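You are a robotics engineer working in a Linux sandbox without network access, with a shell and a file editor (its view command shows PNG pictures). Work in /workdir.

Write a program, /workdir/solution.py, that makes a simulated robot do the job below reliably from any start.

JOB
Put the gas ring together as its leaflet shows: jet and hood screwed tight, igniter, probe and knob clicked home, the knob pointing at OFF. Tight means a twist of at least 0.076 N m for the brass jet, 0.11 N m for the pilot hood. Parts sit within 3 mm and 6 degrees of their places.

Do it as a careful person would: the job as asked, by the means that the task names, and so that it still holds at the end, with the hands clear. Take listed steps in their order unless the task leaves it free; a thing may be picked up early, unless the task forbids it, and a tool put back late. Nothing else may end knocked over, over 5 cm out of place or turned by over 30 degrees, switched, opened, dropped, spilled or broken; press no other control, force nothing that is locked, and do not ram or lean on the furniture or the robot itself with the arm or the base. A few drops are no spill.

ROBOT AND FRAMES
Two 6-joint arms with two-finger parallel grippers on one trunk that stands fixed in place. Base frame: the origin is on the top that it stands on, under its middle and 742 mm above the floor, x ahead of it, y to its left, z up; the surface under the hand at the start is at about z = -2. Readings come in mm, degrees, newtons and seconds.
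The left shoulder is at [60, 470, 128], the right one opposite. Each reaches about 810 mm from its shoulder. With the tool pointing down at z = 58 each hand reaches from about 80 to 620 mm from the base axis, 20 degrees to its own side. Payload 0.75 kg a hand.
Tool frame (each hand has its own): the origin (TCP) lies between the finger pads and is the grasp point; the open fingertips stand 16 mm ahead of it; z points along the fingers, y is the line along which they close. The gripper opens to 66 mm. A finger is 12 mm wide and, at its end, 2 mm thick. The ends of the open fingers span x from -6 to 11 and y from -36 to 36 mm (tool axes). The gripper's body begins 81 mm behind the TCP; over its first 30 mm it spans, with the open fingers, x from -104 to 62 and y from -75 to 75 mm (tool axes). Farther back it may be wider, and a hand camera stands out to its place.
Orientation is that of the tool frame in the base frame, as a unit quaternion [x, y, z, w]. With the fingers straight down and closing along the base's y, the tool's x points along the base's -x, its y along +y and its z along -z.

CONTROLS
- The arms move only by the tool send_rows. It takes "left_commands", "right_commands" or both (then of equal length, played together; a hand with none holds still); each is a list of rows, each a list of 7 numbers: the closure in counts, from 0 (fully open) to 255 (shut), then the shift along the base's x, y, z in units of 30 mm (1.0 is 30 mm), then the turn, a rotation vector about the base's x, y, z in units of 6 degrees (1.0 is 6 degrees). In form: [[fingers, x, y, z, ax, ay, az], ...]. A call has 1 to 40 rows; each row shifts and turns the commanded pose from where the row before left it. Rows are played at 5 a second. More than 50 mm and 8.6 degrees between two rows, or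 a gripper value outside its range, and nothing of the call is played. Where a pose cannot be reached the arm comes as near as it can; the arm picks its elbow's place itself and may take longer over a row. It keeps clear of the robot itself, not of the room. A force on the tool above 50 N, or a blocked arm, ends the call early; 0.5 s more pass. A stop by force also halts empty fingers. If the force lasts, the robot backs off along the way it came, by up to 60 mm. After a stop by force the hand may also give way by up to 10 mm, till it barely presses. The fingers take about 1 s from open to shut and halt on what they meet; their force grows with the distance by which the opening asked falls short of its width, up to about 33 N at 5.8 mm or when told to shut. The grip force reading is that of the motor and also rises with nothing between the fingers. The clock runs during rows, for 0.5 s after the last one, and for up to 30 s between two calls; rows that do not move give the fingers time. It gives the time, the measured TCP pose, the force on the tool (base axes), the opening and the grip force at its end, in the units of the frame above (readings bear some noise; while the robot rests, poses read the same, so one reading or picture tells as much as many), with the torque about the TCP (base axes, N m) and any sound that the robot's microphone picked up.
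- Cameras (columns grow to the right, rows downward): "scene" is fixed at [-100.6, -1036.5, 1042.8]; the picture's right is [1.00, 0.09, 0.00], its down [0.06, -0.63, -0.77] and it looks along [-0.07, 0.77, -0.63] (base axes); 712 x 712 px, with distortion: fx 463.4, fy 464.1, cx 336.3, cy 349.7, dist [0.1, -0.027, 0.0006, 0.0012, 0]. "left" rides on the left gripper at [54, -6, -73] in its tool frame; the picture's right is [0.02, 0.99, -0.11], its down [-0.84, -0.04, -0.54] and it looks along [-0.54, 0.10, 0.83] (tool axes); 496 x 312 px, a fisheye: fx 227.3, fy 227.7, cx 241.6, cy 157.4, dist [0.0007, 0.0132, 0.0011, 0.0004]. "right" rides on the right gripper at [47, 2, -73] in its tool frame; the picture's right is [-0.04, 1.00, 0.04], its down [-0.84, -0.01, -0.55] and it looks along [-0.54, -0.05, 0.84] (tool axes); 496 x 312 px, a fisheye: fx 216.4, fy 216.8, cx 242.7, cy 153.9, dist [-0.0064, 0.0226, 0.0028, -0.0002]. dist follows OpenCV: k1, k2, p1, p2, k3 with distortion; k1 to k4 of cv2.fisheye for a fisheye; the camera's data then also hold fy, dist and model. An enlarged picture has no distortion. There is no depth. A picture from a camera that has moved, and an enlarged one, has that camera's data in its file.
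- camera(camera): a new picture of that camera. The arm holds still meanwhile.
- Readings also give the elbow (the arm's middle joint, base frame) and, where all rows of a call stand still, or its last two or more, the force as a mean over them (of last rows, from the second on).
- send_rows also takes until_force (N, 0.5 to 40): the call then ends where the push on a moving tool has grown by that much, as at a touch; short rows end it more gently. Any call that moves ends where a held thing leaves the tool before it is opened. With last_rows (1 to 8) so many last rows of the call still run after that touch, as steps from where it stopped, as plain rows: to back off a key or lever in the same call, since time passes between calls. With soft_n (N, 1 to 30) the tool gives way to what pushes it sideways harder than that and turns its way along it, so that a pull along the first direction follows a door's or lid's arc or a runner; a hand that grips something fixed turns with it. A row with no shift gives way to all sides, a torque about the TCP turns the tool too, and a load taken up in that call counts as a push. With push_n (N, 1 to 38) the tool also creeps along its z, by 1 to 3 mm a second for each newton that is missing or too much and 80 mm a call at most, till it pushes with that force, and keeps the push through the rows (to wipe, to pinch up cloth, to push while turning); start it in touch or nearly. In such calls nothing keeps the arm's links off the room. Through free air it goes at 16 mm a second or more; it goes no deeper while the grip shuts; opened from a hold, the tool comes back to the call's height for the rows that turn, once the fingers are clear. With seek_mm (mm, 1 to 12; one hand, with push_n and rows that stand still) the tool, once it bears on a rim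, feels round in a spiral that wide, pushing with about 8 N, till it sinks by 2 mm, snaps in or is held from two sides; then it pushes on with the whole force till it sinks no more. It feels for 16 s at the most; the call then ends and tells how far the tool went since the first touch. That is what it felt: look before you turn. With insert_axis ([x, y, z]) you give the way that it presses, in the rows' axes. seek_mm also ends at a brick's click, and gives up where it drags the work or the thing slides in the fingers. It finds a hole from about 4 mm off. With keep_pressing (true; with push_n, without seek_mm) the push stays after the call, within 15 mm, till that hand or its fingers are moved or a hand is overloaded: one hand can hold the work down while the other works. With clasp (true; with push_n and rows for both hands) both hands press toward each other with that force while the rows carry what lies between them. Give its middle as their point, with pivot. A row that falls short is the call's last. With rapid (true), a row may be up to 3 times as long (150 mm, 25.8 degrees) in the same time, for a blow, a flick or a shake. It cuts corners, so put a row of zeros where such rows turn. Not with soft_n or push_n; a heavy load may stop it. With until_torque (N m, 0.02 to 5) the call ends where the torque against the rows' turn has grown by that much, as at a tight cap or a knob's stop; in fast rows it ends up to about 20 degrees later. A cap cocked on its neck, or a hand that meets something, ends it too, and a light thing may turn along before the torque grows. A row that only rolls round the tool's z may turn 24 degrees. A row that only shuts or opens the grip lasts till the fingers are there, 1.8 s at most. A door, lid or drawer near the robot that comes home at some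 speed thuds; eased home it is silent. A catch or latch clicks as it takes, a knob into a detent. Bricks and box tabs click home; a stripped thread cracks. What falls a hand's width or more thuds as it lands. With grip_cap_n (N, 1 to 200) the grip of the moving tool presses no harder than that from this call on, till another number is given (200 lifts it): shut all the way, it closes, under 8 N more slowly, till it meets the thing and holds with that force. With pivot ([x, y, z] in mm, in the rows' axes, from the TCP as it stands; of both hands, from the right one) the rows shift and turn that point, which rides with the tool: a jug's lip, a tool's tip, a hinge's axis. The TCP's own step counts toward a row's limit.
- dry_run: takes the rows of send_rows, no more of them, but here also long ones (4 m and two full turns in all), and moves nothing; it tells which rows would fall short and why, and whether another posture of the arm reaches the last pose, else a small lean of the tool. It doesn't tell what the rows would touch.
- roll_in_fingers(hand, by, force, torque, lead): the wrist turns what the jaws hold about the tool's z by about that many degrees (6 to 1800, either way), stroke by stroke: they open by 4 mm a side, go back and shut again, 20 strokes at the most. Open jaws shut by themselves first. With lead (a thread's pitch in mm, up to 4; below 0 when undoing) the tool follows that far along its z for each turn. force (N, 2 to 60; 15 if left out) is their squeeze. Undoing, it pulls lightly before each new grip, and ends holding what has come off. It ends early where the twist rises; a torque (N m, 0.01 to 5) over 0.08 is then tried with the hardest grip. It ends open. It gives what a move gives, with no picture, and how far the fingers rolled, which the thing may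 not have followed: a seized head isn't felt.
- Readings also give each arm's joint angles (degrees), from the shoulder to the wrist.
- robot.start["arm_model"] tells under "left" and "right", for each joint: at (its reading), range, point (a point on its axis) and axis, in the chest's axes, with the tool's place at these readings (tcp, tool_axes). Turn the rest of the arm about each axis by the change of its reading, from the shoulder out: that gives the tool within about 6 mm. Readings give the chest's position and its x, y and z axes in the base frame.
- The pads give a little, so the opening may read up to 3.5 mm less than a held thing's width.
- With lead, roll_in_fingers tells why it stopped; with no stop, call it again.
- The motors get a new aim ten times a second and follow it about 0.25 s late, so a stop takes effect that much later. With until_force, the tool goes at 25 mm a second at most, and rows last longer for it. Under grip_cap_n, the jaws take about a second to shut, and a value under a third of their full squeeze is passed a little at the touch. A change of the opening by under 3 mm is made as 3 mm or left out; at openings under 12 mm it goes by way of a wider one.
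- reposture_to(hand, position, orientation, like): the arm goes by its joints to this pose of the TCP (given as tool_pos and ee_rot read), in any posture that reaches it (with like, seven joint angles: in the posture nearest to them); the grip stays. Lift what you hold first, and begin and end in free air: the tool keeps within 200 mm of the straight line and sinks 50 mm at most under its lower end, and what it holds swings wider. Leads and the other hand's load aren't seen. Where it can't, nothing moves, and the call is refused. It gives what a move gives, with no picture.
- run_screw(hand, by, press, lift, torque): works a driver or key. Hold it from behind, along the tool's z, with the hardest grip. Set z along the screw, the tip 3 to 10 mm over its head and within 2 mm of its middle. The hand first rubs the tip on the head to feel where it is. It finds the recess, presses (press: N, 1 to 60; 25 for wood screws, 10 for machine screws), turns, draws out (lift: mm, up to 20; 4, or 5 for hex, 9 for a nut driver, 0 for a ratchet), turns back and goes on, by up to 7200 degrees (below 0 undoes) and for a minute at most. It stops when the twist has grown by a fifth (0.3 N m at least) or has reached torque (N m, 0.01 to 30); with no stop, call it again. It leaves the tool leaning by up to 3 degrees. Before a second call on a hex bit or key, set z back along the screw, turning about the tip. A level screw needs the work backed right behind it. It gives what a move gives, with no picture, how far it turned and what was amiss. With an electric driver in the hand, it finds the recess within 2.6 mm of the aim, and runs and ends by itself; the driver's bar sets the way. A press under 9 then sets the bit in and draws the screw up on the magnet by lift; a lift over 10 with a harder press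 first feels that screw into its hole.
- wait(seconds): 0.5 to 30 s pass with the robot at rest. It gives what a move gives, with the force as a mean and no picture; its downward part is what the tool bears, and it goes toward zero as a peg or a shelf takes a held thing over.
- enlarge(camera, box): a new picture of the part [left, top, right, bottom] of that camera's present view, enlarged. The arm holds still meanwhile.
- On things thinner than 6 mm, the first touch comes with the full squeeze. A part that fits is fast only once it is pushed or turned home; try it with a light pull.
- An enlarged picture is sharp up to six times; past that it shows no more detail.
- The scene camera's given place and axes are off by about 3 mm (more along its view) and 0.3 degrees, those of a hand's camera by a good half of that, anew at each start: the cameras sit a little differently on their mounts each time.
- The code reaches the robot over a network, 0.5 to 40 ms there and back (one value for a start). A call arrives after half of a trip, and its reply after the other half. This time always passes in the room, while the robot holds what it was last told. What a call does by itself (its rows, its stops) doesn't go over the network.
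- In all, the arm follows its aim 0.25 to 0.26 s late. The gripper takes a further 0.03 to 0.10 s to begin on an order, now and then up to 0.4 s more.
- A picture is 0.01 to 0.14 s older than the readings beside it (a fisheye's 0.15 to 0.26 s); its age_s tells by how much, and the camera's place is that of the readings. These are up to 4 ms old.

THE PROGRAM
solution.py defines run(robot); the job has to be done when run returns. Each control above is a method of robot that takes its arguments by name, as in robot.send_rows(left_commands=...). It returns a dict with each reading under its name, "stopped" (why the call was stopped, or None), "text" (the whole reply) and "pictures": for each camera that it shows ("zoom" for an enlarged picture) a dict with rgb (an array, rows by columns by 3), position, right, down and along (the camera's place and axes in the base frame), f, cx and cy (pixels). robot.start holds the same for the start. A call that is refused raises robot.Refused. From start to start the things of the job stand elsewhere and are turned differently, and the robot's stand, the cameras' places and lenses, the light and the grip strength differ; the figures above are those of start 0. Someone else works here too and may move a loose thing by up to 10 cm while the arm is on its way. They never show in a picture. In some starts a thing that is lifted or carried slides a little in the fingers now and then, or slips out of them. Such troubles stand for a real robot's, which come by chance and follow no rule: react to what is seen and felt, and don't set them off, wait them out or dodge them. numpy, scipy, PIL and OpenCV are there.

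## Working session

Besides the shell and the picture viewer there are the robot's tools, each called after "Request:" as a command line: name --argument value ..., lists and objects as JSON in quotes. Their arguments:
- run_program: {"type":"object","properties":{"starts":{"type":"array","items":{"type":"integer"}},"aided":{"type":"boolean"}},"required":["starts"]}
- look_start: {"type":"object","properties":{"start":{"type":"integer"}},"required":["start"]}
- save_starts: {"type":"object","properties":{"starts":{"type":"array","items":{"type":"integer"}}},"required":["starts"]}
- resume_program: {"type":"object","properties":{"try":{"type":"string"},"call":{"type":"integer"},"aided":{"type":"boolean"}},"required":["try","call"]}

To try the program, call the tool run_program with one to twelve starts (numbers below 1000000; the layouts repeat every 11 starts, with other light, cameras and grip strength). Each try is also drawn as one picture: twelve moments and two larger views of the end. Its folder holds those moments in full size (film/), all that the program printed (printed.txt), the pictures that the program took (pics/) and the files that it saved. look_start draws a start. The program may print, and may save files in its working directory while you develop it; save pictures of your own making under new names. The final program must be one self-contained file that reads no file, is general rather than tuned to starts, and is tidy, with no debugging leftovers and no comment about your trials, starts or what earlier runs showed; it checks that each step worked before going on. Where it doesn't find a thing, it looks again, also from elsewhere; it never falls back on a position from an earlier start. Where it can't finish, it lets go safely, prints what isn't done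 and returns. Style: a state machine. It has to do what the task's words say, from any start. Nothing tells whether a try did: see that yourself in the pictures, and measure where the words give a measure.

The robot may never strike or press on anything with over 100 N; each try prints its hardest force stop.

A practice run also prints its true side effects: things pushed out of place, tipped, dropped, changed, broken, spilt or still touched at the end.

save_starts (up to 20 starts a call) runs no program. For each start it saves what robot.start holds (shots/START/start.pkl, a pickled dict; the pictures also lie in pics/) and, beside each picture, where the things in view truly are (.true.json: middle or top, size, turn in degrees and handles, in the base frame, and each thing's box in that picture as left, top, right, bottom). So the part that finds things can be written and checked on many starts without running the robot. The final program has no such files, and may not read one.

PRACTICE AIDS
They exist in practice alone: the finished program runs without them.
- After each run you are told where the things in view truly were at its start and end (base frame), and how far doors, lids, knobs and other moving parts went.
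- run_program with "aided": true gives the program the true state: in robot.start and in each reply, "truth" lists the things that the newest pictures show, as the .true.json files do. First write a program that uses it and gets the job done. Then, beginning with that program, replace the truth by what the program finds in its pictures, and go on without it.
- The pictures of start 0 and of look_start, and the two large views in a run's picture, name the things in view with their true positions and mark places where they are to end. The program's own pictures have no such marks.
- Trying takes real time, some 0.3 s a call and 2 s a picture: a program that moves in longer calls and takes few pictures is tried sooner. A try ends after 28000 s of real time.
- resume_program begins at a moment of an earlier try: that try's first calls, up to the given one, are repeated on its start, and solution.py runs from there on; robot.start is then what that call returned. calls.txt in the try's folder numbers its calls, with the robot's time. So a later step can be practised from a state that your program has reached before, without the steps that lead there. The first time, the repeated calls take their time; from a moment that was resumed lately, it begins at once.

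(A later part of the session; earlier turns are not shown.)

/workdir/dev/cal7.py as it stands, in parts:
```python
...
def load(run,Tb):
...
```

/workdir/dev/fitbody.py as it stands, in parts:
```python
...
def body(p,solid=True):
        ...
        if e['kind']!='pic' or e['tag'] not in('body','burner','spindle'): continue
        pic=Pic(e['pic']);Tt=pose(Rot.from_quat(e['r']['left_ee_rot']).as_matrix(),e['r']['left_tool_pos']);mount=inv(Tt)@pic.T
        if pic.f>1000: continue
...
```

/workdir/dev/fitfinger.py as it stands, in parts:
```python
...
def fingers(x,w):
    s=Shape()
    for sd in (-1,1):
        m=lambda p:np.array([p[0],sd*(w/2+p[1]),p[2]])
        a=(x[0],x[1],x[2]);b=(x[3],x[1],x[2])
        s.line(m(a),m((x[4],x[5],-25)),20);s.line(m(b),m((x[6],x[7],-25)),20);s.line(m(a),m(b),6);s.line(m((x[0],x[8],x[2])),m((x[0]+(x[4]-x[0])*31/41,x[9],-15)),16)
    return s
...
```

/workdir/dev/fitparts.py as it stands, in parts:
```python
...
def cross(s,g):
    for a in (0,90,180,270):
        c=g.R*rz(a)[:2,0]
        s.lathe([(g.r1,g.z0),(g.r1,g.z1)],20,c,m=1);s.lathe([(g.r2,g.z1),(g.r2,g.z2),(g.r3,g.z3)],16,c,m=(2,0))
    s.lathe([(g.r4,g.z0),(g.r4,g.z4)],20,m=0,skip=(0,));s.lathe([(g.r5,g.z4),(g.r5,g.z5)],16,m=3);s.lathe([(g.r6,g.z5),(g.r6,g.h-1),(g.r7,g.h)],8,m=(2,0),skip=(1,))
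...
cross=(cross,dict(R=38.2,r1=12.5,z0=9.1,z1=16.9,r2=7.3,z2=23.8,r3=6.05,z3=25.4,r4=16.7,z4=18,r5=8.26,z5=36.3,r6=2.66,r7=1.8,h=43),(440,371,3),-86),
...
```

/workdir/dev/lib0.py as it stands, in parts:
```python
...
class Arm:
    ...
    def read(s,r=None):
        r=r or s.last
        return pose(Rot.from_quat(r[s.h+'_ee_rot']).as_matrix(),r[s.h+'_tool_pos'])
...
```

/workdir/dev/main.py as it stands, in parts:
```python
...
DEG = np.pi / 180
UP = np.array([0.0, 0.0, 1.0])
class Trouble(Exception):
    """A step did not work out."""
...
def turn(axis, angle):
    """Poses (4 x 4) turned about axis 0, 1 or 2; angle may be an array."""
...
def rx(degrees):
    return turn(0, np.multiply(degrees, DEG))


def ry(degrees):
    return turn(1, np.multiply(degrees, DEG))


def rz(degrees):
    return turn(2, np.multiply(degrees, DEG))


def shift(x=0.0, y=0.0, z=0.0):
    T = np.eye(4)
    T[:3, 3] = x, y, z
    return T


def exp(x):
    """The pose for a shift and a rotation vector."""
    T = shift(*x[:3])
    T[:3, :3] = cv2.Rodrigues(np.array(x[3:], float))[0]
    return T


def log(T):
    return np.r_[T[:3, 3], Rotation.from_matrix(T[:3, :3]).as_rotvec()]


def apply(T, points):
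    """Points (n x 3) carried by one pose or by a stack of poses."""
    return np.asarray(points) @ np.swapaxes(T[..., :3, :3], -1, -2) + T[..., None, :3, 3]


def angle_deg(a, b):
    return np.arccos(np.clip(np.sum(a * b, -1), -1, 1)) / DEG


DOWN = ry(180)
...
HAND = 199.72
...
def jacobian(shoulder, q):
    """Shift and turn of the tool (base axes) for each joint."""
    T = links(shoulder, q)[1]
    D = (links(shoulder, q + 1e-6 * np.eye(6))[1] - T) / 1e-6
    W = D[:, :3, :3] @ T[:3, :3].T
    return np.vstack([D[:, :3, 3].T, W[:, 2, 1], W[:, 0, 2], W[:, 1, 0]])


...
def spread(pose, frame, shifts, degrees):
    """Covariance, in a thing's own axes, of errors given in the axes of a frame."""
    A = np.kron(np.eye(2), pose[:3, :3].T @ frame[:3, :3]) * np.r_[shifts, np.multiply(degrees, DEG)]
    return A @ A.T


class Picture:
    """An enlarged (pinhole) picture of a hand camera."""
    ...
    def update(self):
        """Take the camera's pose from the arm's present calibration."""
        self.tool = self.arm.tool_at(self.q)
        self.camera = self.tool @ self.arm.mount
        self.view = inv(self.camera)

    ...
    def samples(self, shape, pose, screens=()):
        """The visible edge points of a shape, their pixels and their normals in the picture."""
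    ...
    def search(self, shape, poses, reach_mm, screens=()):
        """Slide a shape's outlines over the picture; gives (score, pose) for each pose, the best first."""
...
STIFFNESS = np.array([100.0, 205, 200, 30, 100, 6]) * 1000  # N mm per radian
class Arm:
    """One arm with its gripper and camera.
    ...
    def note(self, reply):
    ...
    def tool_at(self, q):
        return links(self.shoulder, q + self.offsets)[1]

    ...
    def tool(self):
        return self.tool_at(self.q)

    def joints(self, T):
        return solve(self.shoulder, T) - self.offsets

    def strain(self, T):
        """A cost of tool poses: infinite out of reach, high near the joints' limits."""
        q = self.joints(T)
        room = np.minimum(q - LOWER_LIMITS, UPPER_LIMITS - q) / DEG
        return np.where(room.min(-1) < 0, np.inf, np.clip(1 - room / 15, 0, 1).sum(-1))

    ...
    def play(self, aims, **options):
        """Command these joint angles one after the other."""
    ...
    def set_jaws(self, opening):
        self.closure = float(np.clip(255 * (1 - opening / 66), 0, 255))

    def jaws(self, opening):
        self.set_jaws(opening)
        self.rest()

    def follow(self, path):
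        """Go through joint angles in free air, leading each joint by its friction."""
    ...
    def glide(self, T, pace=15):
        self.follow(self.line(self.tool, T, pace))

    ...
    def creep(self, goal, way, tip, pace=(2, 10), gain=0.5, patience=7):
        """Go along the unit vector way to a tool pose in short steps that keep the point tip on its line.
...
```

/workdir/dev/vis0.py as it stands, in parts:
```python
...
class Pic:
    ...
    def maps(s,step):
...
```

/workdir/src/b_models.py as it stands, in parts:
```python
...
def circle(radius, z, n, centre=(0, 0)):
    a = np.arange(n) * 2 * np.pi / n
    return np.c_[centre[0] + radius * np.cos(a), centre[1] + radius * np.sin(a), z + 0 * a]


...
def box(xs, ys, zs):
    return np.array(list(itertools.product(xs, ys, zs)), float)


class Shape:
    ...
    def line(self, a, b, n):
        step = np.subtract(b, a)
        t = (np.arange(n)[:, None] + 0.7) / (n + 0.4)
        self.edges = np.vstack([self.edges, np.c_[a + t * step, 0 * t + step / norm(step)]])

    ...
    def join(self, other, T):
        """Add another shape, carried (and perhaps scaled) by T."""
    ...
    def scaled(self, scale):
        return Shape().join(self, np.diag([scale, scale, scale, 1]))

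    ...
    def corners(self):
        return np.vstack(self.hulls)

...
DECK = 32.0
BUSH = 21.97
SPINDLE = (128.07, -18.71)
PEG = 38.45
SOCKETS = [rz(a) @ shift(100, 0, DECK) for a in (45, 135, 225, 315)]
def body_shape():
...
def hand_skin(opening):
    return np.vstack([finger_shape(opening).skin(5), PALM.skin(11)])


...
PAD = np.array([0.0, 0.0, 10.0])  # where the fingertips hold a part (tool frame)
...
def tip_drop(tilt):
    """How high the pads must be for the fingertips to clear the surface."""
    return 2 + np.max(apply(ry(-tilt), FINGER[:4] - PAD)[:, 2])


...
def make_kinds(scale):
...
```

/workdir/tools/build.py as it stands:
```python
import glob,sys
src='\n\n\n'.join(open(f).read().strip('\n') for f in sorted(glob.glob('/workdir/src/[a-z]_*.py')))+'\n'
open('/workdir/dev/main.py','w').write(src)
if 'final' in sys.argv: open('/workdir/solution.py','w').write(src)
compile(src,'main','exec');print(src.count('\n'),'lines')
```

```bash
cd /workdir && sed -i 's/apply(ry(-tilt), FINGER\[:4\] - PAD)/apply(ry(tilt), FINGER[:4] - PAD)/' src/b_models.py && cat > src/e_plan.py <<'EOF'
# ---------------------------------------------------------------- planning

STAND_OFF = 42.0  # of the hand before it goes in for a grasp
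REACH = 590.0  # from the shoulder to the wrist, while travelling


class Terrain:
    """A height map of the table, with copies that are grown sideways by rising margins."""

    CELL, CORNER, SIZE = 2.0, np.array([-200, -760]), np.array([520, 800])

    def __init__(self, floor, hulls):
        heights = np.full(self.SIZE, floor, np.float32)
        for hull in sorted(hulls, key=lambda corners: corners[:, 2].max()):
            cv2.fillConvexPoly(heights, cv2.convexHull(self.cells(hull)[:, ::-1].copy()), hull[:, 2].max())
        self.maps = np.array([cv2.dilate(heights, cv2.getStructuringElement(cv2.MORPH_ELLIPSE, (n, n))).ravel()
                              for n in (1, 3, 5, 9, 17)])

    @classmethod
    def cells(cls, points):
        return np.clip(np.round((points[..., :2] - cls.CORNER) / cls.CELL), 0, cls.SIZE - 1).astype(np.int32)

    def crowding(self, points):
        """A cost for each cloud of points: 0 with ample room, infinite in collision."""
        index = self.cells(points) @ (self.SIZE[1], 1)
        touched = sum((points[..., 2] < heights[index]).any(-1) for heights in self.maps)
        return np.array([0, 0.4, 1.5, 3, 6, np.inf])[touched]


def hold_costs(arm, tools, opening, lift, terrain):
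    """What it costs to take or leave a part at each of these tool poses."""
    lean = angle_deg(tools[..., :3, 2], -UP)
    glance = angle_deg((tools @ arm.mount)[..., :3, 2], -UP)
    cost = arm.strain(tools) + arm.strain(tools @ shift(z=-STAND_OFF)) / 2 + arm.strain(shift(z=lift) @ tools) / 2
    cost += np.where(lean > 56, np.inf, lean / 25 + (lean / 35) ** 2) + np.maximum(glance - 40, 0) / 15
    able = np.isfinite(cost)
    cost[able] += terrain.crowding(apply(tools[able], hand_skin(opening)))
    return cost


def raised(arm, T, height):
    """The tool pose lifted to at least that height, and drawn in as far as the arm's reach demands."""
    T = shift(z=max(0, height - T[2, 3])) @ T
    wrist = T[:3, 3] - HAND * T[:3, 2] - arm.shoulder
    excess = max(0, 1 - np.sqrt(REACH ** 2 - wrist[2] ** 2) / norm(wrist[:2]))
    return shift(*-excess * wrist[:2]) @ T


def find_path(arm, goal, terrain, load):
    """Joint angles that take the hand, and the points load (tool frame), up, over and down to a pose."""
    start = arm.tool
    skin = np.vstack([hand_skin(20)[::2], hand_skin(66)[::2], load])
    low = min(start[2, 3], goal[2, 3])
    for height in np.arange(low, max(low, 300) + 1, 20):
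        a, b = (raised(arm, T, height) if height > T[2, 3] else T for T in (start, goal))
        qa, qb = arm.joints(a), arm.joints(b)
        n = int(max(norm((b - a)[:3, 3]) / 38, abs(qb - qa).max() / (8 * DEG))) + 1
        over = qa + np.r_[(np.arange(n) + 0.5) / n, 1][:, None] * (qb - qa)
        points = apply(arm.tool_at(np.linspace(qa, qb, 3 * n + 1)), skin)
        if terrain.crowding(points - 12 * UP).max() < 1:
            break
    up = arm.line(start, a, 25) if a is not start else []
    down = arm.line(b, goal, 25) if b is not goal else []
    return [*up, *over, *down]


def viewpoints(arm, point, distances, terrain):
    """Tool poses, clear of everything, from which the camera sees a point over its fingers."""
    cameras = np.array([shift(*point) @ rz(heading) @ ry(180 - slant) @ rz(roll) @ shift(z=-distance) @ rx(-12)
                        for heading in range(0, 360, 45) for slant in (12, 30, 46)
                        for roll in range(0, 360, 45) for distance in distances])
    tools = cameras @ inv(arm.mount)
    tools = tools[(arm.strain(tools) < 0.6) & (angle_deg(tools[:, :3, 2], -UP) < 48)]
    return tools[terrain.crowding(apply(tools, hand_skin(66)[::3]) - 25 * UP) == 0]


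def varied(arm, tools, count):
    """Some of these tool poses whose joint angles differ widely, in the order of the wrist's roll."""
    q = arm.joints(tools) * (2, 2, 2, 1.5, 1.5, 0.8)
    gap = norm(q - arm.q * (2, 2, 2, 1.5, 1.5, 0.8), axis=1)
    chosen = []
    for _ in range(min(count, len(tools))):
        chosen.append(gap.argmax())
        gap = np.minimum(gap, norm(q - q[chosen[-1]], axis=1))
    return tools[sorted(chosen, key=lambda i: -q[i, 5] * np.copysign(1, arm.q[5]))]


def calibrate(arms, sightings, body):
    """Find the arms' joint offsets and camera mounts from sightings of the body.

    A sighting is (picture, pose of the nominal body in its camera's frame, information).
    Gives the body's pose and scale, and the root mean square of the weighted residuals.
    """
    noise = np.diag(np.r_[[0.35] * 3, [0.08 * DEG] * 3] ** 2)
    weights = [inv(np.linalg.cholesky(inv(information) + noise)) for _, _, information in sightings]
    sigma = np.r_[[2.5 * DEG] * 6, [2.0] * 3, [0.25 * DEG] * 3]
    heading = np.arctan2(body[1, 0], body[0, 0])

    def adopt(x):
        for arm, errors in zip(arms, x[:24].reshape(2, 12) * sigma):
            arm.offsets, arm.mount = errors[:6], arm.given_mount @ exp(errors[6:])
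        return shift(*(body[:2, 3] + 40 * x[24:26]), 8 * x[26] - 4) @ turn(2, heading + 0.2 * x[27]), 1.02 + 0.04 * x[28]

    def residuals(x):
        pose, scale = adopt(x)
        out = []
        for (picture, seen, _), weight in zip(sightings, weights):
            picture.update()
            expected = picture.view @ pose
            expected[:3, 3] /= scale
            out.append(weight @ log(inv(seen) @ expected))
        return np.r_[np.ravel(out), x]

    best = least_squares(residuals, np.zeros(29), loss="soft_l1", f_scale=2.0).x
    return *adopt(best), np.sqrt(np.mean(residuals(best) ** 2))
EOF
cat > src/f_job.py <<'EOF'
# ----------------------------------------------------------------- the job

WORLD = np.eye(4)

# A step of the leaflet: the part, the part that carries it, and its seat on that one.
Step = namedtuple("Step", "name base seat")
STEPS = [
    Step("jet", "body", shift(z=DECK + 14.78)),
    Step("igniter", "body", shift(-BUSH, -BUSH, DECK + 8.53)),
    Step("probe", "body", shift(BUSH, -BUSH, DECK + 8.53)),
    Step("collar", "body", shift(z=DECK + 5.7)),
    Step("dish", "body", shift(z=DECK)),
    Step("cross", "collar", shift(z=28.3)),
    *[Step("head", "cross", shift(*peg)) for peg in circle(PEG, 16.74, 4)],
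    Step("hood", "cross", shift(z=36.3)),
    *[Step("support", "body", socket) for socket in SOCKETS],
    Step("knob", "body", shift(*SPINDLE, DECK + 3.64) @ rz(90)),
]
FIXTURES = [np.vstack([circle(radius, 0, 16, centre), circle(radius, height, 16, centre)])
            for centre, radius, height in (((0, 0), 24, 900), ((0, 0), 46, 40), ((60, 470), 72, 170), ((60, -470), 72, 170))]


class Part:
    def __init__(self, kind, pose):
        self.kind, self.pose = kind, pose


class Job:
    def __init__(self, robot):
        self.robot = robot
        self.arms = [Arm(robot, "left"), Arm(robot, "right")]
        self.body = None
        self.loose = []
        self.mounted = {}  # step index: pose on the body
        self.obstacles = list(FIXTURES)
        self.arm = self.part = self.grasp = None
        self.parked = set()
        self.set_scale(1.0)

    def set_scale(self, scale):
        self.scale, self.kinds, self.body_shape = scale, make_kinds(scale), body_shape().scaled(scale)
        self.rebuild()

    def rebuild(self):
        self.assembly = self.body_shape.scaled(1)
        for i, pose in self.mounted.items():
            self.assembly.join(self.kinds[STEPS[i].name].shape, pose)

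    def base_of(self, i):
        return next((k for k in self.mounted if STEPS[k].name == STEPS[i].base), None)

    def seat_of(self, i):
        seat = STEPS[i].seat.copy()
        seat[:3, 3] *= self.scale
        return self.body @ self.mounted.get(self.base_of(i), WORLD) @ seat

    def screens(self, without=None):
        return [(self.assembly, self.body)] + [(p.kind.shape, p.pose) for p in self.loose if p is not without]

    def terrain(self, without=None):
        hulls = [apply(pose, hull) for shape, pose in self.screens(without) for hull in shape.hulls]
        return Terrain(self.body[2, 3], hulls + self.obstacles)

    # ---- moving

    def park(self, arm):
        side = np.sign(arm.shoulder[1])
        arm.follow(find_path(arm, shift(290, 490 * side, 230) @ DOWN, self.terrain(), np.zeros((0, 3))))
        self.parked.add(arm)

    def travel(self, arm, goal):
        for other in self.arms:
            if other is not arm and other not in self.parked:
                self.park(other)
        self.parked.discard(arm)
        if self.grasp is None:
            arm.follow(find_path(arm, goal, self.terrain(), np.zeros((0, 3))))
        else:
            arm.follow(find_path(arm, goal, self.terrain(self.part), apply(inv(self.grasp), self.part.kind.skin)))

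    # ---- looking

    def sight_body(self, arm, reach):
        picture = arm.picture(apply(self.body, [(32, 0, DECK)])[0], 150)
        poses = [self.body @ rz(a) @ shift(z=z) for a in (-6, -3, 0, 3, 6) for z in (-12, 0, 12)]
        start = picture.search(self.assembly, poses, reach)[0][1]
        return picture, picture.fit(self.assembly, start, spread(start, WORLD, [20] * 3, [8] * 3))

    def see_target(self, arm, i):
        """Measure the body and the part that carries a seat from where the hand is."""
        screens = [] if self.grasp is None else [(self.part.kind.shape, arm.tool @ inv(self.grasp))]
        picture = arm.picture(self.seat_of(i)[:3, 3], 85)
        start = picture.search(self.assembly, [self.body], 10, screens)[0][1]
        fit = picture.fit(self.assembly, self.body, spread(self.body, WORLD, (3, 3, 0.4), (0.05, 0.05, 0.6)), start, screens, 8)
        print("   body", round(fit.score, 2), log(inv(self.body) @ fit.pose) / np.r_[1, 1, 1, DEG, DEG, DEG])
        self.body = level(fit.pose)
        base = self.base_of(i)
        if base is not None:
            pose = self.body @ self.mounted[base]
            screens += [(self.kinds[STEPS[k].name].shape, self.body @ T) for k, T in self.mounted.items() if k != base]
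            fit = picture.fit(self.kinds[STEPS[base].name].shape, pose, spread(pose, WORLD, (1, 1, 0.1), (0.1, 0.1, 1.5)), None, screens, 8)
            print("   base", round(fit.score, 2), log(inv(pose) @ fit.pose) / np.r_[1, 1, 1, DEG, DEG, DEG])
            self.mounted[base] = inv(self.body) @ fit.pose
            self.rebuild()

    def see_held(self, arm, shifts, degrees):
        shape = self.part.kind.shape
        picture = arm.picture(apply(arm.tool @ inv(self.grasp), [shape.middle])[0], shape.radius + 14)
        pose = picture.tool @ inv(self.grasp)
        start = picture.search(shape, [pose], 6)[0][1]
        arm_of = exp(np.r_[apply(self.grasp, [PAD])[0], 0, 0, 0])
        lever = np.eye(6)
        lever[:3, 3:] = np.cross(np.eye(3), arm_of[:3, 3])
        fit = picture.fit(shape, pose, lever @ spread(pose, picture.tool, shifts, degrees) @ lever.T, start)
        new = inv(fit.pose) @ picture.tool
        print("   held", round(fit.score, 2), round(arm.width, 1), log(inv(new @ shift(*PAD)) @ self.grasp @ shift(*PAD)) / np.r_[1, 1, 1, DEG, DEG, DEG])
        self.grasp = new

    def see_loose(self, arm, part, reach):
        shape = part.kind.shape
        picture = arm.picture(apply(part.pose, [shape.middle])[0], shape.radius + reach)
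        poses = [part.pose @ rz(a) for a in ((0,) if len(part.kind.turns) > 4 else (0, -4, 4, -8, 8))]
        screens = self.screens(part)
        start = picture.search(shape, poses, reach, screens)[0][1]
        fit = picture.fit(shape, part.pose, spread(part.pose, WORLD, (15, 15, 1.5), (0.3, 0.3, 10)), start, screens)
        print("   loose", round(fit.score, 2), log(inv(part.pose) @ fit.pose) / np.r_[1, 1, 1, DEG, DEG, DEG])
        part.pose = fit.pose
        return fit.score

    # ---- states

    def calibrate(self):
        sightings = []
        for arm in self.arms:
            middle = apply(self.body, [(32, 0, DECK)])[0]
            terrain = Terrain(100, self.obstacles)
            tools = viewpoints(arm, middle, (200, 260), terrain)
            if len(tools) < 40:
                tools = viewpoints(arm, middle, (220, 280, 340, 400), terrain)
            for T in varied(arm, tools, 7):
                self.travel(arm, T)
                picture, fit = self.sight_body(arm, 50)
                print("  cal", arm.side, len(tools), round(fit.score, 2), arm.q / DEG)
                if fit.score > 0.5:
                    sightings.append((picture, picture.view @ fit.pose, fit.information))
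        self.body, scale, error = calibrate(self.arms, sightings, self.body)
        self.set_scale(scale)
        print("calibrated", scale, error, log(self.body), [a.offsets / DEG for a in self.arms])
        return self.plan

    def stops(self, part):
        """Places where a part can be left for a new grasp."""
        if part.kind.name == "support":
            return [(self.seat_of(i), i) for i, step in enumerate(STEPS) if step.name == "support" and i not in self.mounted]
        heights = self.terrain(part).maps[0].reshape(Terrain.SIZE)
        room = cv2.distanceTransform((heights < self.body[2, 3] + 1).astype(np.uint8), cv2.DIST_L2, 5) * Terrain.CELL
        spots = box(range(100, 420, 10), range(-120, 121, 10), [self.body[2, 3]])
        far = np.max([norm(spots[:, :2] - arm.shoulder[:2], axis=1) for arm in self.arms], axis=0)
        room = room[tuple(Terrain.cells(spots).T)]
        merit = np.minimum(room, 55) - np.maximum(far - 530, 0) / 3
        found = []
        for _ in range(3):
            k = merit.argmax()
            if room[k] > 12 + part.kind.opening / 2:
                found += [(shift(*spots[k]) @ rz(a), None) for a in ((0,) if len(part.kind.turns) > 4 else (0, 135))]
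            merit[norm(spots - spots[k], axis=1) < 50] = -np.inf
        return found

    def holds(self, part, pose, terrain):
        kind = part.kind
        tools = pose @ kind.turns[:, None] @ kind.grasps
        costs = np.array([hold_costs(arm, tools, kind.opening, kind.hover, terrain) for arm in self.arms])
        return costs.min(1) + kind.costs / 2, costs.argmin(1)

    def plan(self):
        todo = [i for i in range(len(STEPS)) if i not in self.mounted]
        if not todo:
            return None
        name = STEPS[todo[0]].name
        todo = [i for i in todo if STEPS[i].name == name]
        part = self.part if self.part in self.loose else min((p for p in self.loose if p.kind.name == name), key=lambda p: p.pose[0, 3])
        step = max(todo, key=lambda i: self.seat_of(i)[1, 3])
        terrain = self.terrain(part)
        take, turns = self.holds(part, part.pose, terrain)
        finish = self.holds(part, self.seat_of(step), terrain)[0]
        if name in ("jet", "hood"):
            finish[:, part.kind.grasps[:, 2, 2] > -0.999] = np.inf
        options = [(take + finish, self.seat_of(step), step)]
        if options[0][0].min() > 7:
            for pose, index in self.stops(part):
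                leave = self.holds(part, pose, terrain)[0]
                options.append((take + leave + (leave + finish).min() + 5, pose, index))
        costs, self.target, self.step = min(options, key=lambda option: option[0].min())
        side, style = np.unravel_index(costs.argmin(), costs.shape)
        print("PLAN", name, [round(o[0].min(), 1) for o in options], self.arms[side].side, self.step, "lean", round(angle_deg(part.kind.grasps[style, :3, 2], -UP)))
        if not np.isfinite(costs.min()):
            raise Trouble(f"no way to grasp the {name}")
        self.arm, self.part, self.style = self.arms[side], part, style
        self.intent = part.kind.turns[turns[side, style]] @ part.kind.grasps[style]
        return self.approach

    def approach(self):
        arm, part = self.arm, self.part
        arm.set_jaws(part.kind.opening)
        self.travel(arm, part.pose @ self.intent @ shift(z=-STAND_OFF))
        self.see_loose(arm, part, 20)
        arm.glide(part.pose @ self.intent @ shift(z=8 - STAND_OFF))
        self.see_loose(arm, part, 8)
        return self.take

    def take(self):
        arm, part = self.arm, self.part
        goal = part.pose @ self.intent
        left = arm.creep(goal, goal[:3, 2], PAD, (3, 12))
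        print("   at part", round(left, 1), log(inv(goal) @ arm.tool) / np.r_[1, 1, 1, DEG, DEG, DEG])
        arm.jaws(0)
        self.grasp = inv(part.pose) @ arm.tool
        miss = log(inv(self.intent) @ self.grasp)
        self.grasp = self.intent @ exp(miss * (1, 0, 1, 0, 1, 0))
        self.see_held(arm, (1.5, 1, 0.5), (0.5, 1, 1))
        arm.creep(shift(z=part.kind.depth + 6) @ arm.tool, UP, PAD, (6, 8), patience=25)
        return self.carry

    def carry(self):
        arm, kind = self.arm, self.part.kind
        tools = self.target @ kind.turns @ self.intent
        costs = hold_costs(arm, tools, kind.opening, kind.hover, self.terrain(self.part))
        self.turn = kind.turns[np.argmin(costs + 0.1 * abs(arm.joints(tools)[:, 5] - arm.q[5]))]
        self.travel(arm, shift(z=kind.hover) @ self.target @ self.turn @ self.grasp)
        return self.seat

    def seat(self):
        arm, kind = self.arm, self.part.kind
        for attempt in range(3):
            self.see_held(arm, (2, 0.5, 1), (0.5, 3, 0.5) if kind.name != "dish" else (4, 4, 2))
            if self.step is not None:
                self.see_target(arm, self.step)
                self.target = self.seat_of(self.step)
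            goal, foot = self.target @ self.turn @ self.grasp, inv(self.grasp)[:3, 3]
            depth = kind.depth if self.step is not None else 2
            arm.glide(shift(z=kind.hover - 3) @ goal)
            arm.creep(shift(z=depth) @ goal, -UP, foot, (2, 6))
            print("   entry", apply(inv(self.target) @ arm.tool, [foot])[0], log(arm.tool @ inv(goal))[3:] / DEG, arm.force)
            left = arm.creep(shift(z=-4) @ goal, -UP, foot, (2.5, 4), 0.2) - 4
            print("   down", round(left, 1), apply(inv(self.target) @ arm.tool, [foot])[0], arm.force, arm.sounds)
            if left < depth - 1.5 or kind.name in ("jet", "hood") or self.step is None:
                break
            arm.glide(shift(z=kind.hover) @ goal)
        return self.fasten if self.step is not None else self.release

    def fasten(self):
        return self.release

    def release(self):
        arm, part = self.arm, self.part
        part.pose = arm.tool @ inv(self.grasp) if self.step is not None else level(arm.tool @ inv(self.grasp))
        arm.follow([arm.q])
        arm.jaws(min(part.kind.opening, arm.width + 14))
        self.grasp = None
        arm.creep(arm.tool @ shift(z=-STAND_OFF), -arm.tool[:3, 2], PAD, (10, 12), patience=25)
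        if self.step is not None:
            self.see_target(arm, self.step)
            self.see_loose(arm, part, 8)
            print("   result", log(inv(self.seat_of(self.step) @ self.turn) @ part.pose) / np.r_[1, 1, 1, DEG, DEG, DEG])
            if part.kind.name != "support" or self.step == max((i for i in range(11, 15) if i not in self.mounted), key=lambda i: self.seat_of(i)[1, 3]):
                self.loose.remove(part)
                self.mounted[self.step] = inv(self.body) @ self.seat_of(self.step)
                self.rebuild()
        return self.plan


def level(T):
    """The pose set upright."""
    return shift(*T[:3, 3]) @ turn(2, np.arctan2(T[1, 0], T[0, 0]))


def run(robot):
    job = Job(robot)
    state = job.calibrate
    while state:
        state = state()
EOF
cat > dev/hooks.py <<'EOF'
import sys,pickle,os,re,time,traceback,json
sys.path.insert(0,'/workdir/dev')
import main
from main import *
np.set_printoptions(precision=2,suppress=True,linewidth=200)
N=[0]
def draw(pic,shape,pose,screens=(),im=None,col=(0,255,255)):
    if im is None: im=np.ascontiguousarray((255*(pic.rgb/255)**.6).astype(np.uint8))
    P,u,n=pic.samples(shape,pose,screens);t=n[:,::-1]*(1,-1)
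    for a,b in zip(u-1.5*t,u+1.5*t): cv2.line(im,tuple(np.round(a*16).astype(int)),tuple(np.round(b*16).astype(int)),col,1,cv2.LINE_AA,4)
    return im
def hook_fits():
    old=Picture.fit;os.makedirs('fits',exist_ok=True)
    def fit(self,shape,prior,cov,start=None,screens=(),*a,**k):
        r=old(self,shape,prior,cov,start,screens,*a,**k);who=sys._getframe(1).f_code.co_name
        im=draw(self,shape,r.pose,screens);N[0]+=1
        cv2.putText(im,'%d %s %.2f'%(N[0],who,r.score),(4,22),0,.8,(255,255,0),2)
        cv2.imwrite('fit%03d.jpg'%N[0],im[...,::-1]);print('#%d'%N[0],end='')
        return r
    Picture.fit=fit
NAMES={'air collar':('collar',18.6),'burner dish':('dish',11.2),'burner cross':('cross',21.3),'burner head':('head',8.9),'pan support':('support',43.5),'brass jet':('jet',7.5),'pilot hood':('hood',6.9),'spark igniter':('igniter',26.7),'flame probe':('probe',26.7),'gas knob':('knob',10.9)}
def truth_of(start):
    import glob
    seen={}
    for f in glob.glob(f'/workdir/shots/{start}/pics/*.true.json'):
        d=json.load(open(f));d=d if isinstance(d,list) else d.get('things',d)
        for t in d: seen[(t['name'],tuple(round(x) for x in t['centre']))]=t
    return list(seen.values())
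def load_truth(job,things,parts=True):
    for t in things:
        T=shift(*t['centre'])@rz(t['yaw']);s=job.scale
        if t['name']=='gas ring body':
            if not parts: job.body=T@shift(-32.6,-7.5,-27.1)
        elif t['name'] in NAMES and parts:
            n,h=NAMES[t['name']];job.loose.append(Part(job.kinds[n],T@shift(20.6*s*(n=='support'),0,-h*s)@rz(90*(n=='knob'))))
def extra(r):
    return [l for l in r['text'].split('\n') if not re.match('(time|left_|right_|chest|left joints|right joints)',l)]
class Spy:
    def __init__(s,robot): s.r=robot;s.start=robot.start;s.Refused=robot.Refused;s.n=0;s.last=robot.start
    def __getattr__(s,name):
        def call(**k):
            r=getattr(s.r,name)(**k);s.n+=1
            if name!='enlarge':
                s.last=r;e=extra(r)
                if e: print('      [%d %s]'%(s.n,name),e)
            return r
        return call
EOF
cat > solution.py <<'EOF'
import sys; sys.path.insert(0,'/workdir/dev')
from hooks import *
def run(robot):
    hook_fits();robot=Spy(robot);job=Job(robot);tr=truth_of(0)
    load_truth(job,tr,False)
    job.calibrate();load_truth(job,tr+[dict(name='gas knob',centre=(494,41,9),yaw=-114)])
    def fasten():
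        arm=job.arm;n=job.part.kind.name;foot=inv(job.grasp)[:3,3]
        at=lambda:apply(inv(job.target)@arm.tool,[foot])[0]
        if n in('jet','hood'):
            for i in range(3):
                r=robot.roll_in_fingers(hand=arm.side,by=720,force=15,torque=0.15,lead=1.5);arm.note(r);arm.aim=arm.q
                print(r['time'],r['stopped'],at(),arm.q/DEG,arm.torque)
                if r['stopped']: break
        if n in('igniter','probe','knob'):
            for i in range(12):
                J=jacobian(arm.shoulder,arm.q);arm.play([arm.aim-J[2]*2.5/STIFFNESS]);print('   press',i,at(),arm.force,(arm.aim-arm.q)/DEG)
                if 'click' in arm.sounds or arm.force[2]>32: break
            arm.sounds=[]
        return job.release
    job.fasten=fasten
    state=job.plan
    while state and len(job.mounted)<2:
        print(state.__name__,robot.n,robot.last['time']);state=state()
EOF
python3 tools/build.py
```

```text
1074 lines
```

Request:
run_program --starts '[0]' --aided true

```text
start 0: the program crashed; ended at 69 s after 30 calls; force stops 0; side effects: none; picture: runs/013_start0/film.png
truly, at the start (base frame, mm): gas ring body middle [250.0, 175.0, 25.0], turned -174.0 degrees; air collar middle [467.0, 501.0, 17.0], turned -120.0 degrees; burner dish middle [293.0, 440.0, 10.0], turned 9.0 degrees; burner cross middle [438.0, 374.0, 20.0], turned -86.0 degrees; burner head middle [425.0, 232.0, 7.0], turned 129.0 degrees; burner head middle [564.0, 435.0, 7.0], turned 26.0 degrees; burner head middle [127.0, -34.0, 7.0], turned -96.0 degrees; burner head middle [445.0, 92.0, 7.0], turned -91.0 degrees; pan support middle [343.0, -123.0, 49.0], turned -74.0 degrees; pan support middle [388.0, -110.0, 49.0], turned -74.0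 degrees; pan support middle [433.0, -97.0, 49.0], turned -74.0 degrees; pan support middle [477.0, -84.0, 49.0], turned -74.0 degrees; brass jet middle [214.0, -37.0, 6.0], turned 117.0 degrees; pilot hood middle [456.0, 181.0, 5.0], turned -119.0 degrees; spark igniter middle [401.0, -210.0, 33.0], turned -13.0 degrees; flame probe middle [464.0, -195.0, 33.0], turned -4.0 degrees
truly, at the end (base frame, mm): gas ring body middle [250.0, 175.0, 25.0], turned -174.0 degrees; air collar middle [467.0, 501.0, 17.0], turned -120.0 degrees; burner dish middle [293.0, 440.0, 10.0], turned 9.0 degrees; burner cross middle [438.0, 374.0, 20.0], turned -86.0 degrees; burner head middle [425.0, 232.0, 7.0], turned 129.0 degrees; burner head middle [564.0, 435.0, 7.0], turned 26.0 degrees; burner head middle [127.0, -34.0, 7.0], turned -96.0 degrees; burner head middle [445.0, 92.0, 7.0], turned -91.0 degrees; pan support middle [343.0, -123.0, 49.0], turned -74.0 degrees; pan support middle [388.0, -110.0, 49.0], turned -74.0 degrees; pan support middle [433.0, -97.0, 49.0], turned -74.0 degrees; pan support middle [477.0, -84.0, 49.0], turned -74.0 degrees; brass jet middle [214.0, -37.0, 6.0], turned 117.0 degrees; pilot hood middle [456.0, 181.0, 5.0], turned -119.0 degrees; spark igniter middle [401.0, -210.0, 33.0], turned -13.0 degrees; flame probe middle [464.0, -195.0, 33.0], turned -4.0 degrees
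#1  cal left 112 0.77 [ -70.76   32.97   58.18   16.17  112.04 -154.24]
#2  cal left 112 0.75 [ -98.36  -24.14  135.48   42.67   59.45 -154.84]
#3  cal left 112 0.79 [-34.95 -40.3  143.36 -36.05  49.36 -57.02]
#4  cal left 112 0.76 [-86.57 -30.89 136.19  27.05  65.29  -9.84]
#5  cal left 112 0.76 [-78.6   29.2   67.79  29.03 113.56 111.72]
#6  cal left 112 0.77 [-26.38   6.34  98.04 -21.25  91.11 113.37]
#7  cal left 112 0.77 [-71.43 -31.57 131.5   23.07  54.61 144.73]
#8  cal right 37 0.77 [  81.9    47.49   37.12  -21.42   72.73 -142.66]
#9  cal right 37 0.76 [  55.35   45.2    39.86   25.44   78.38 -121.78]
#10  cal right 37 0.78 [ 71.96  -8.49 106.42 -14.5   35.51 -93.43]
#11  cal right 37 0.78 [53.32 13.09 72.46 30.2  81.14 -0.74]
#12  cal right 37 0.77 [76.75 36.24 33.66  5.01 88.97 71.87]
#13  cal right 37 0.75 [84.29 12.28 85.39 -8.4  48.94 79.27]
#14  cal right 37 0.77 [ 51.78  41.45  34.44  37.03  80.71 147.62]
calibrated 0.9925111050698047 1.792791482379627 [285.64 187.41   1.2   -0.    -0.    -3.03] [array([ 0.39, -0.45, -0.09, -0.74, -0.66,  1.81]), array([-0.91, -0.02, -0.14,  3.03, -1.26, -1.72])]
plan 30 69.1
PLAN jet [np.float64(inf), np.float64(inf), np.float64(inf), np.float64(inf)] left 0 lean 50
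Traceback (most recent call last):
  File "solution.py", line 24, in run
    print(state.__name__,robot.n,robot.last['time']);state=state()
                                                           ~~~~~^^
  File "/workdir/dev/main.py", line 990, in plan
    raise Trouble(f"no way to grasp the {name}")
main.Trouble: no way to grasp the jet
```

```bash
cd /workdir && python3 - <<'EOF'
p='dev/hooks.py';s=open(p).read()
s=s[:s.index('class Spy')]+'''class Spy:
    def __init__(s,robot,keep=True):
        s.r=robot;s.start=robot.start;s.Refused=robot.Refused;s.n=0;s.last=robot.start;s.f=open('rec.pkl','wb') if keep else None;s.dump(('start',{},robot.start))
    def dump(s,x):
        if s.f: pickle.dump(x,s.f);s.f.flush()
    def __getattr__(s,name):
        def call(**k):
            r=getattr(s.r,name)(**k);s.n+=1;s.dump((name,k,r))
            if name!='enlarge':
                s.last=r;e=extra(r)
                if e: print('      [%d %s]'%(s.n,name),e)
            return r
        return call
def records(run):
    f=open(f'/workdir/runs/{run}/rec.pkl','rb')
    while True:
        try: yield pickle.load(f)
        except (EOFError,pickle.UnpicklingError): return
class Replay:
    Refused=RuntimeError
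    def __init__(s,run): s.it=records(run);s.start=next(s.it)[2];s.n=0
    def __getattr__(s,name):
        def call(**k):
            n,_,r=next(s.it);s.n+=1;assert n==name,(n,name,s.n)
            return r
        return call
'''
open(p,'w').write(s)
EOF
cp solution.py dev/exp1.py
cat > solution.py <<'EOF'
import sys; sys.path.insert(0,'/workdir/dev')
from hooks import *
def which(robot):
    for s in range(20):
        d=pickle.load(open(f'/workdir/shots/{s}/start.pkl','rb'))
        if norm(np.subtract(d['left_tool_pos'],robot.start['left_tool_pos']))<1: return s
def run(robot):
    robot=Spy(robot);job=Job(robot);tr=truth_of(which(robot))
    load_truth(job,tr,False)
    old=main.varied;main.varied=lambda a,t,n:old(a,t,14)
    job.calibrate()
EOF
```

```text
(no output)
```

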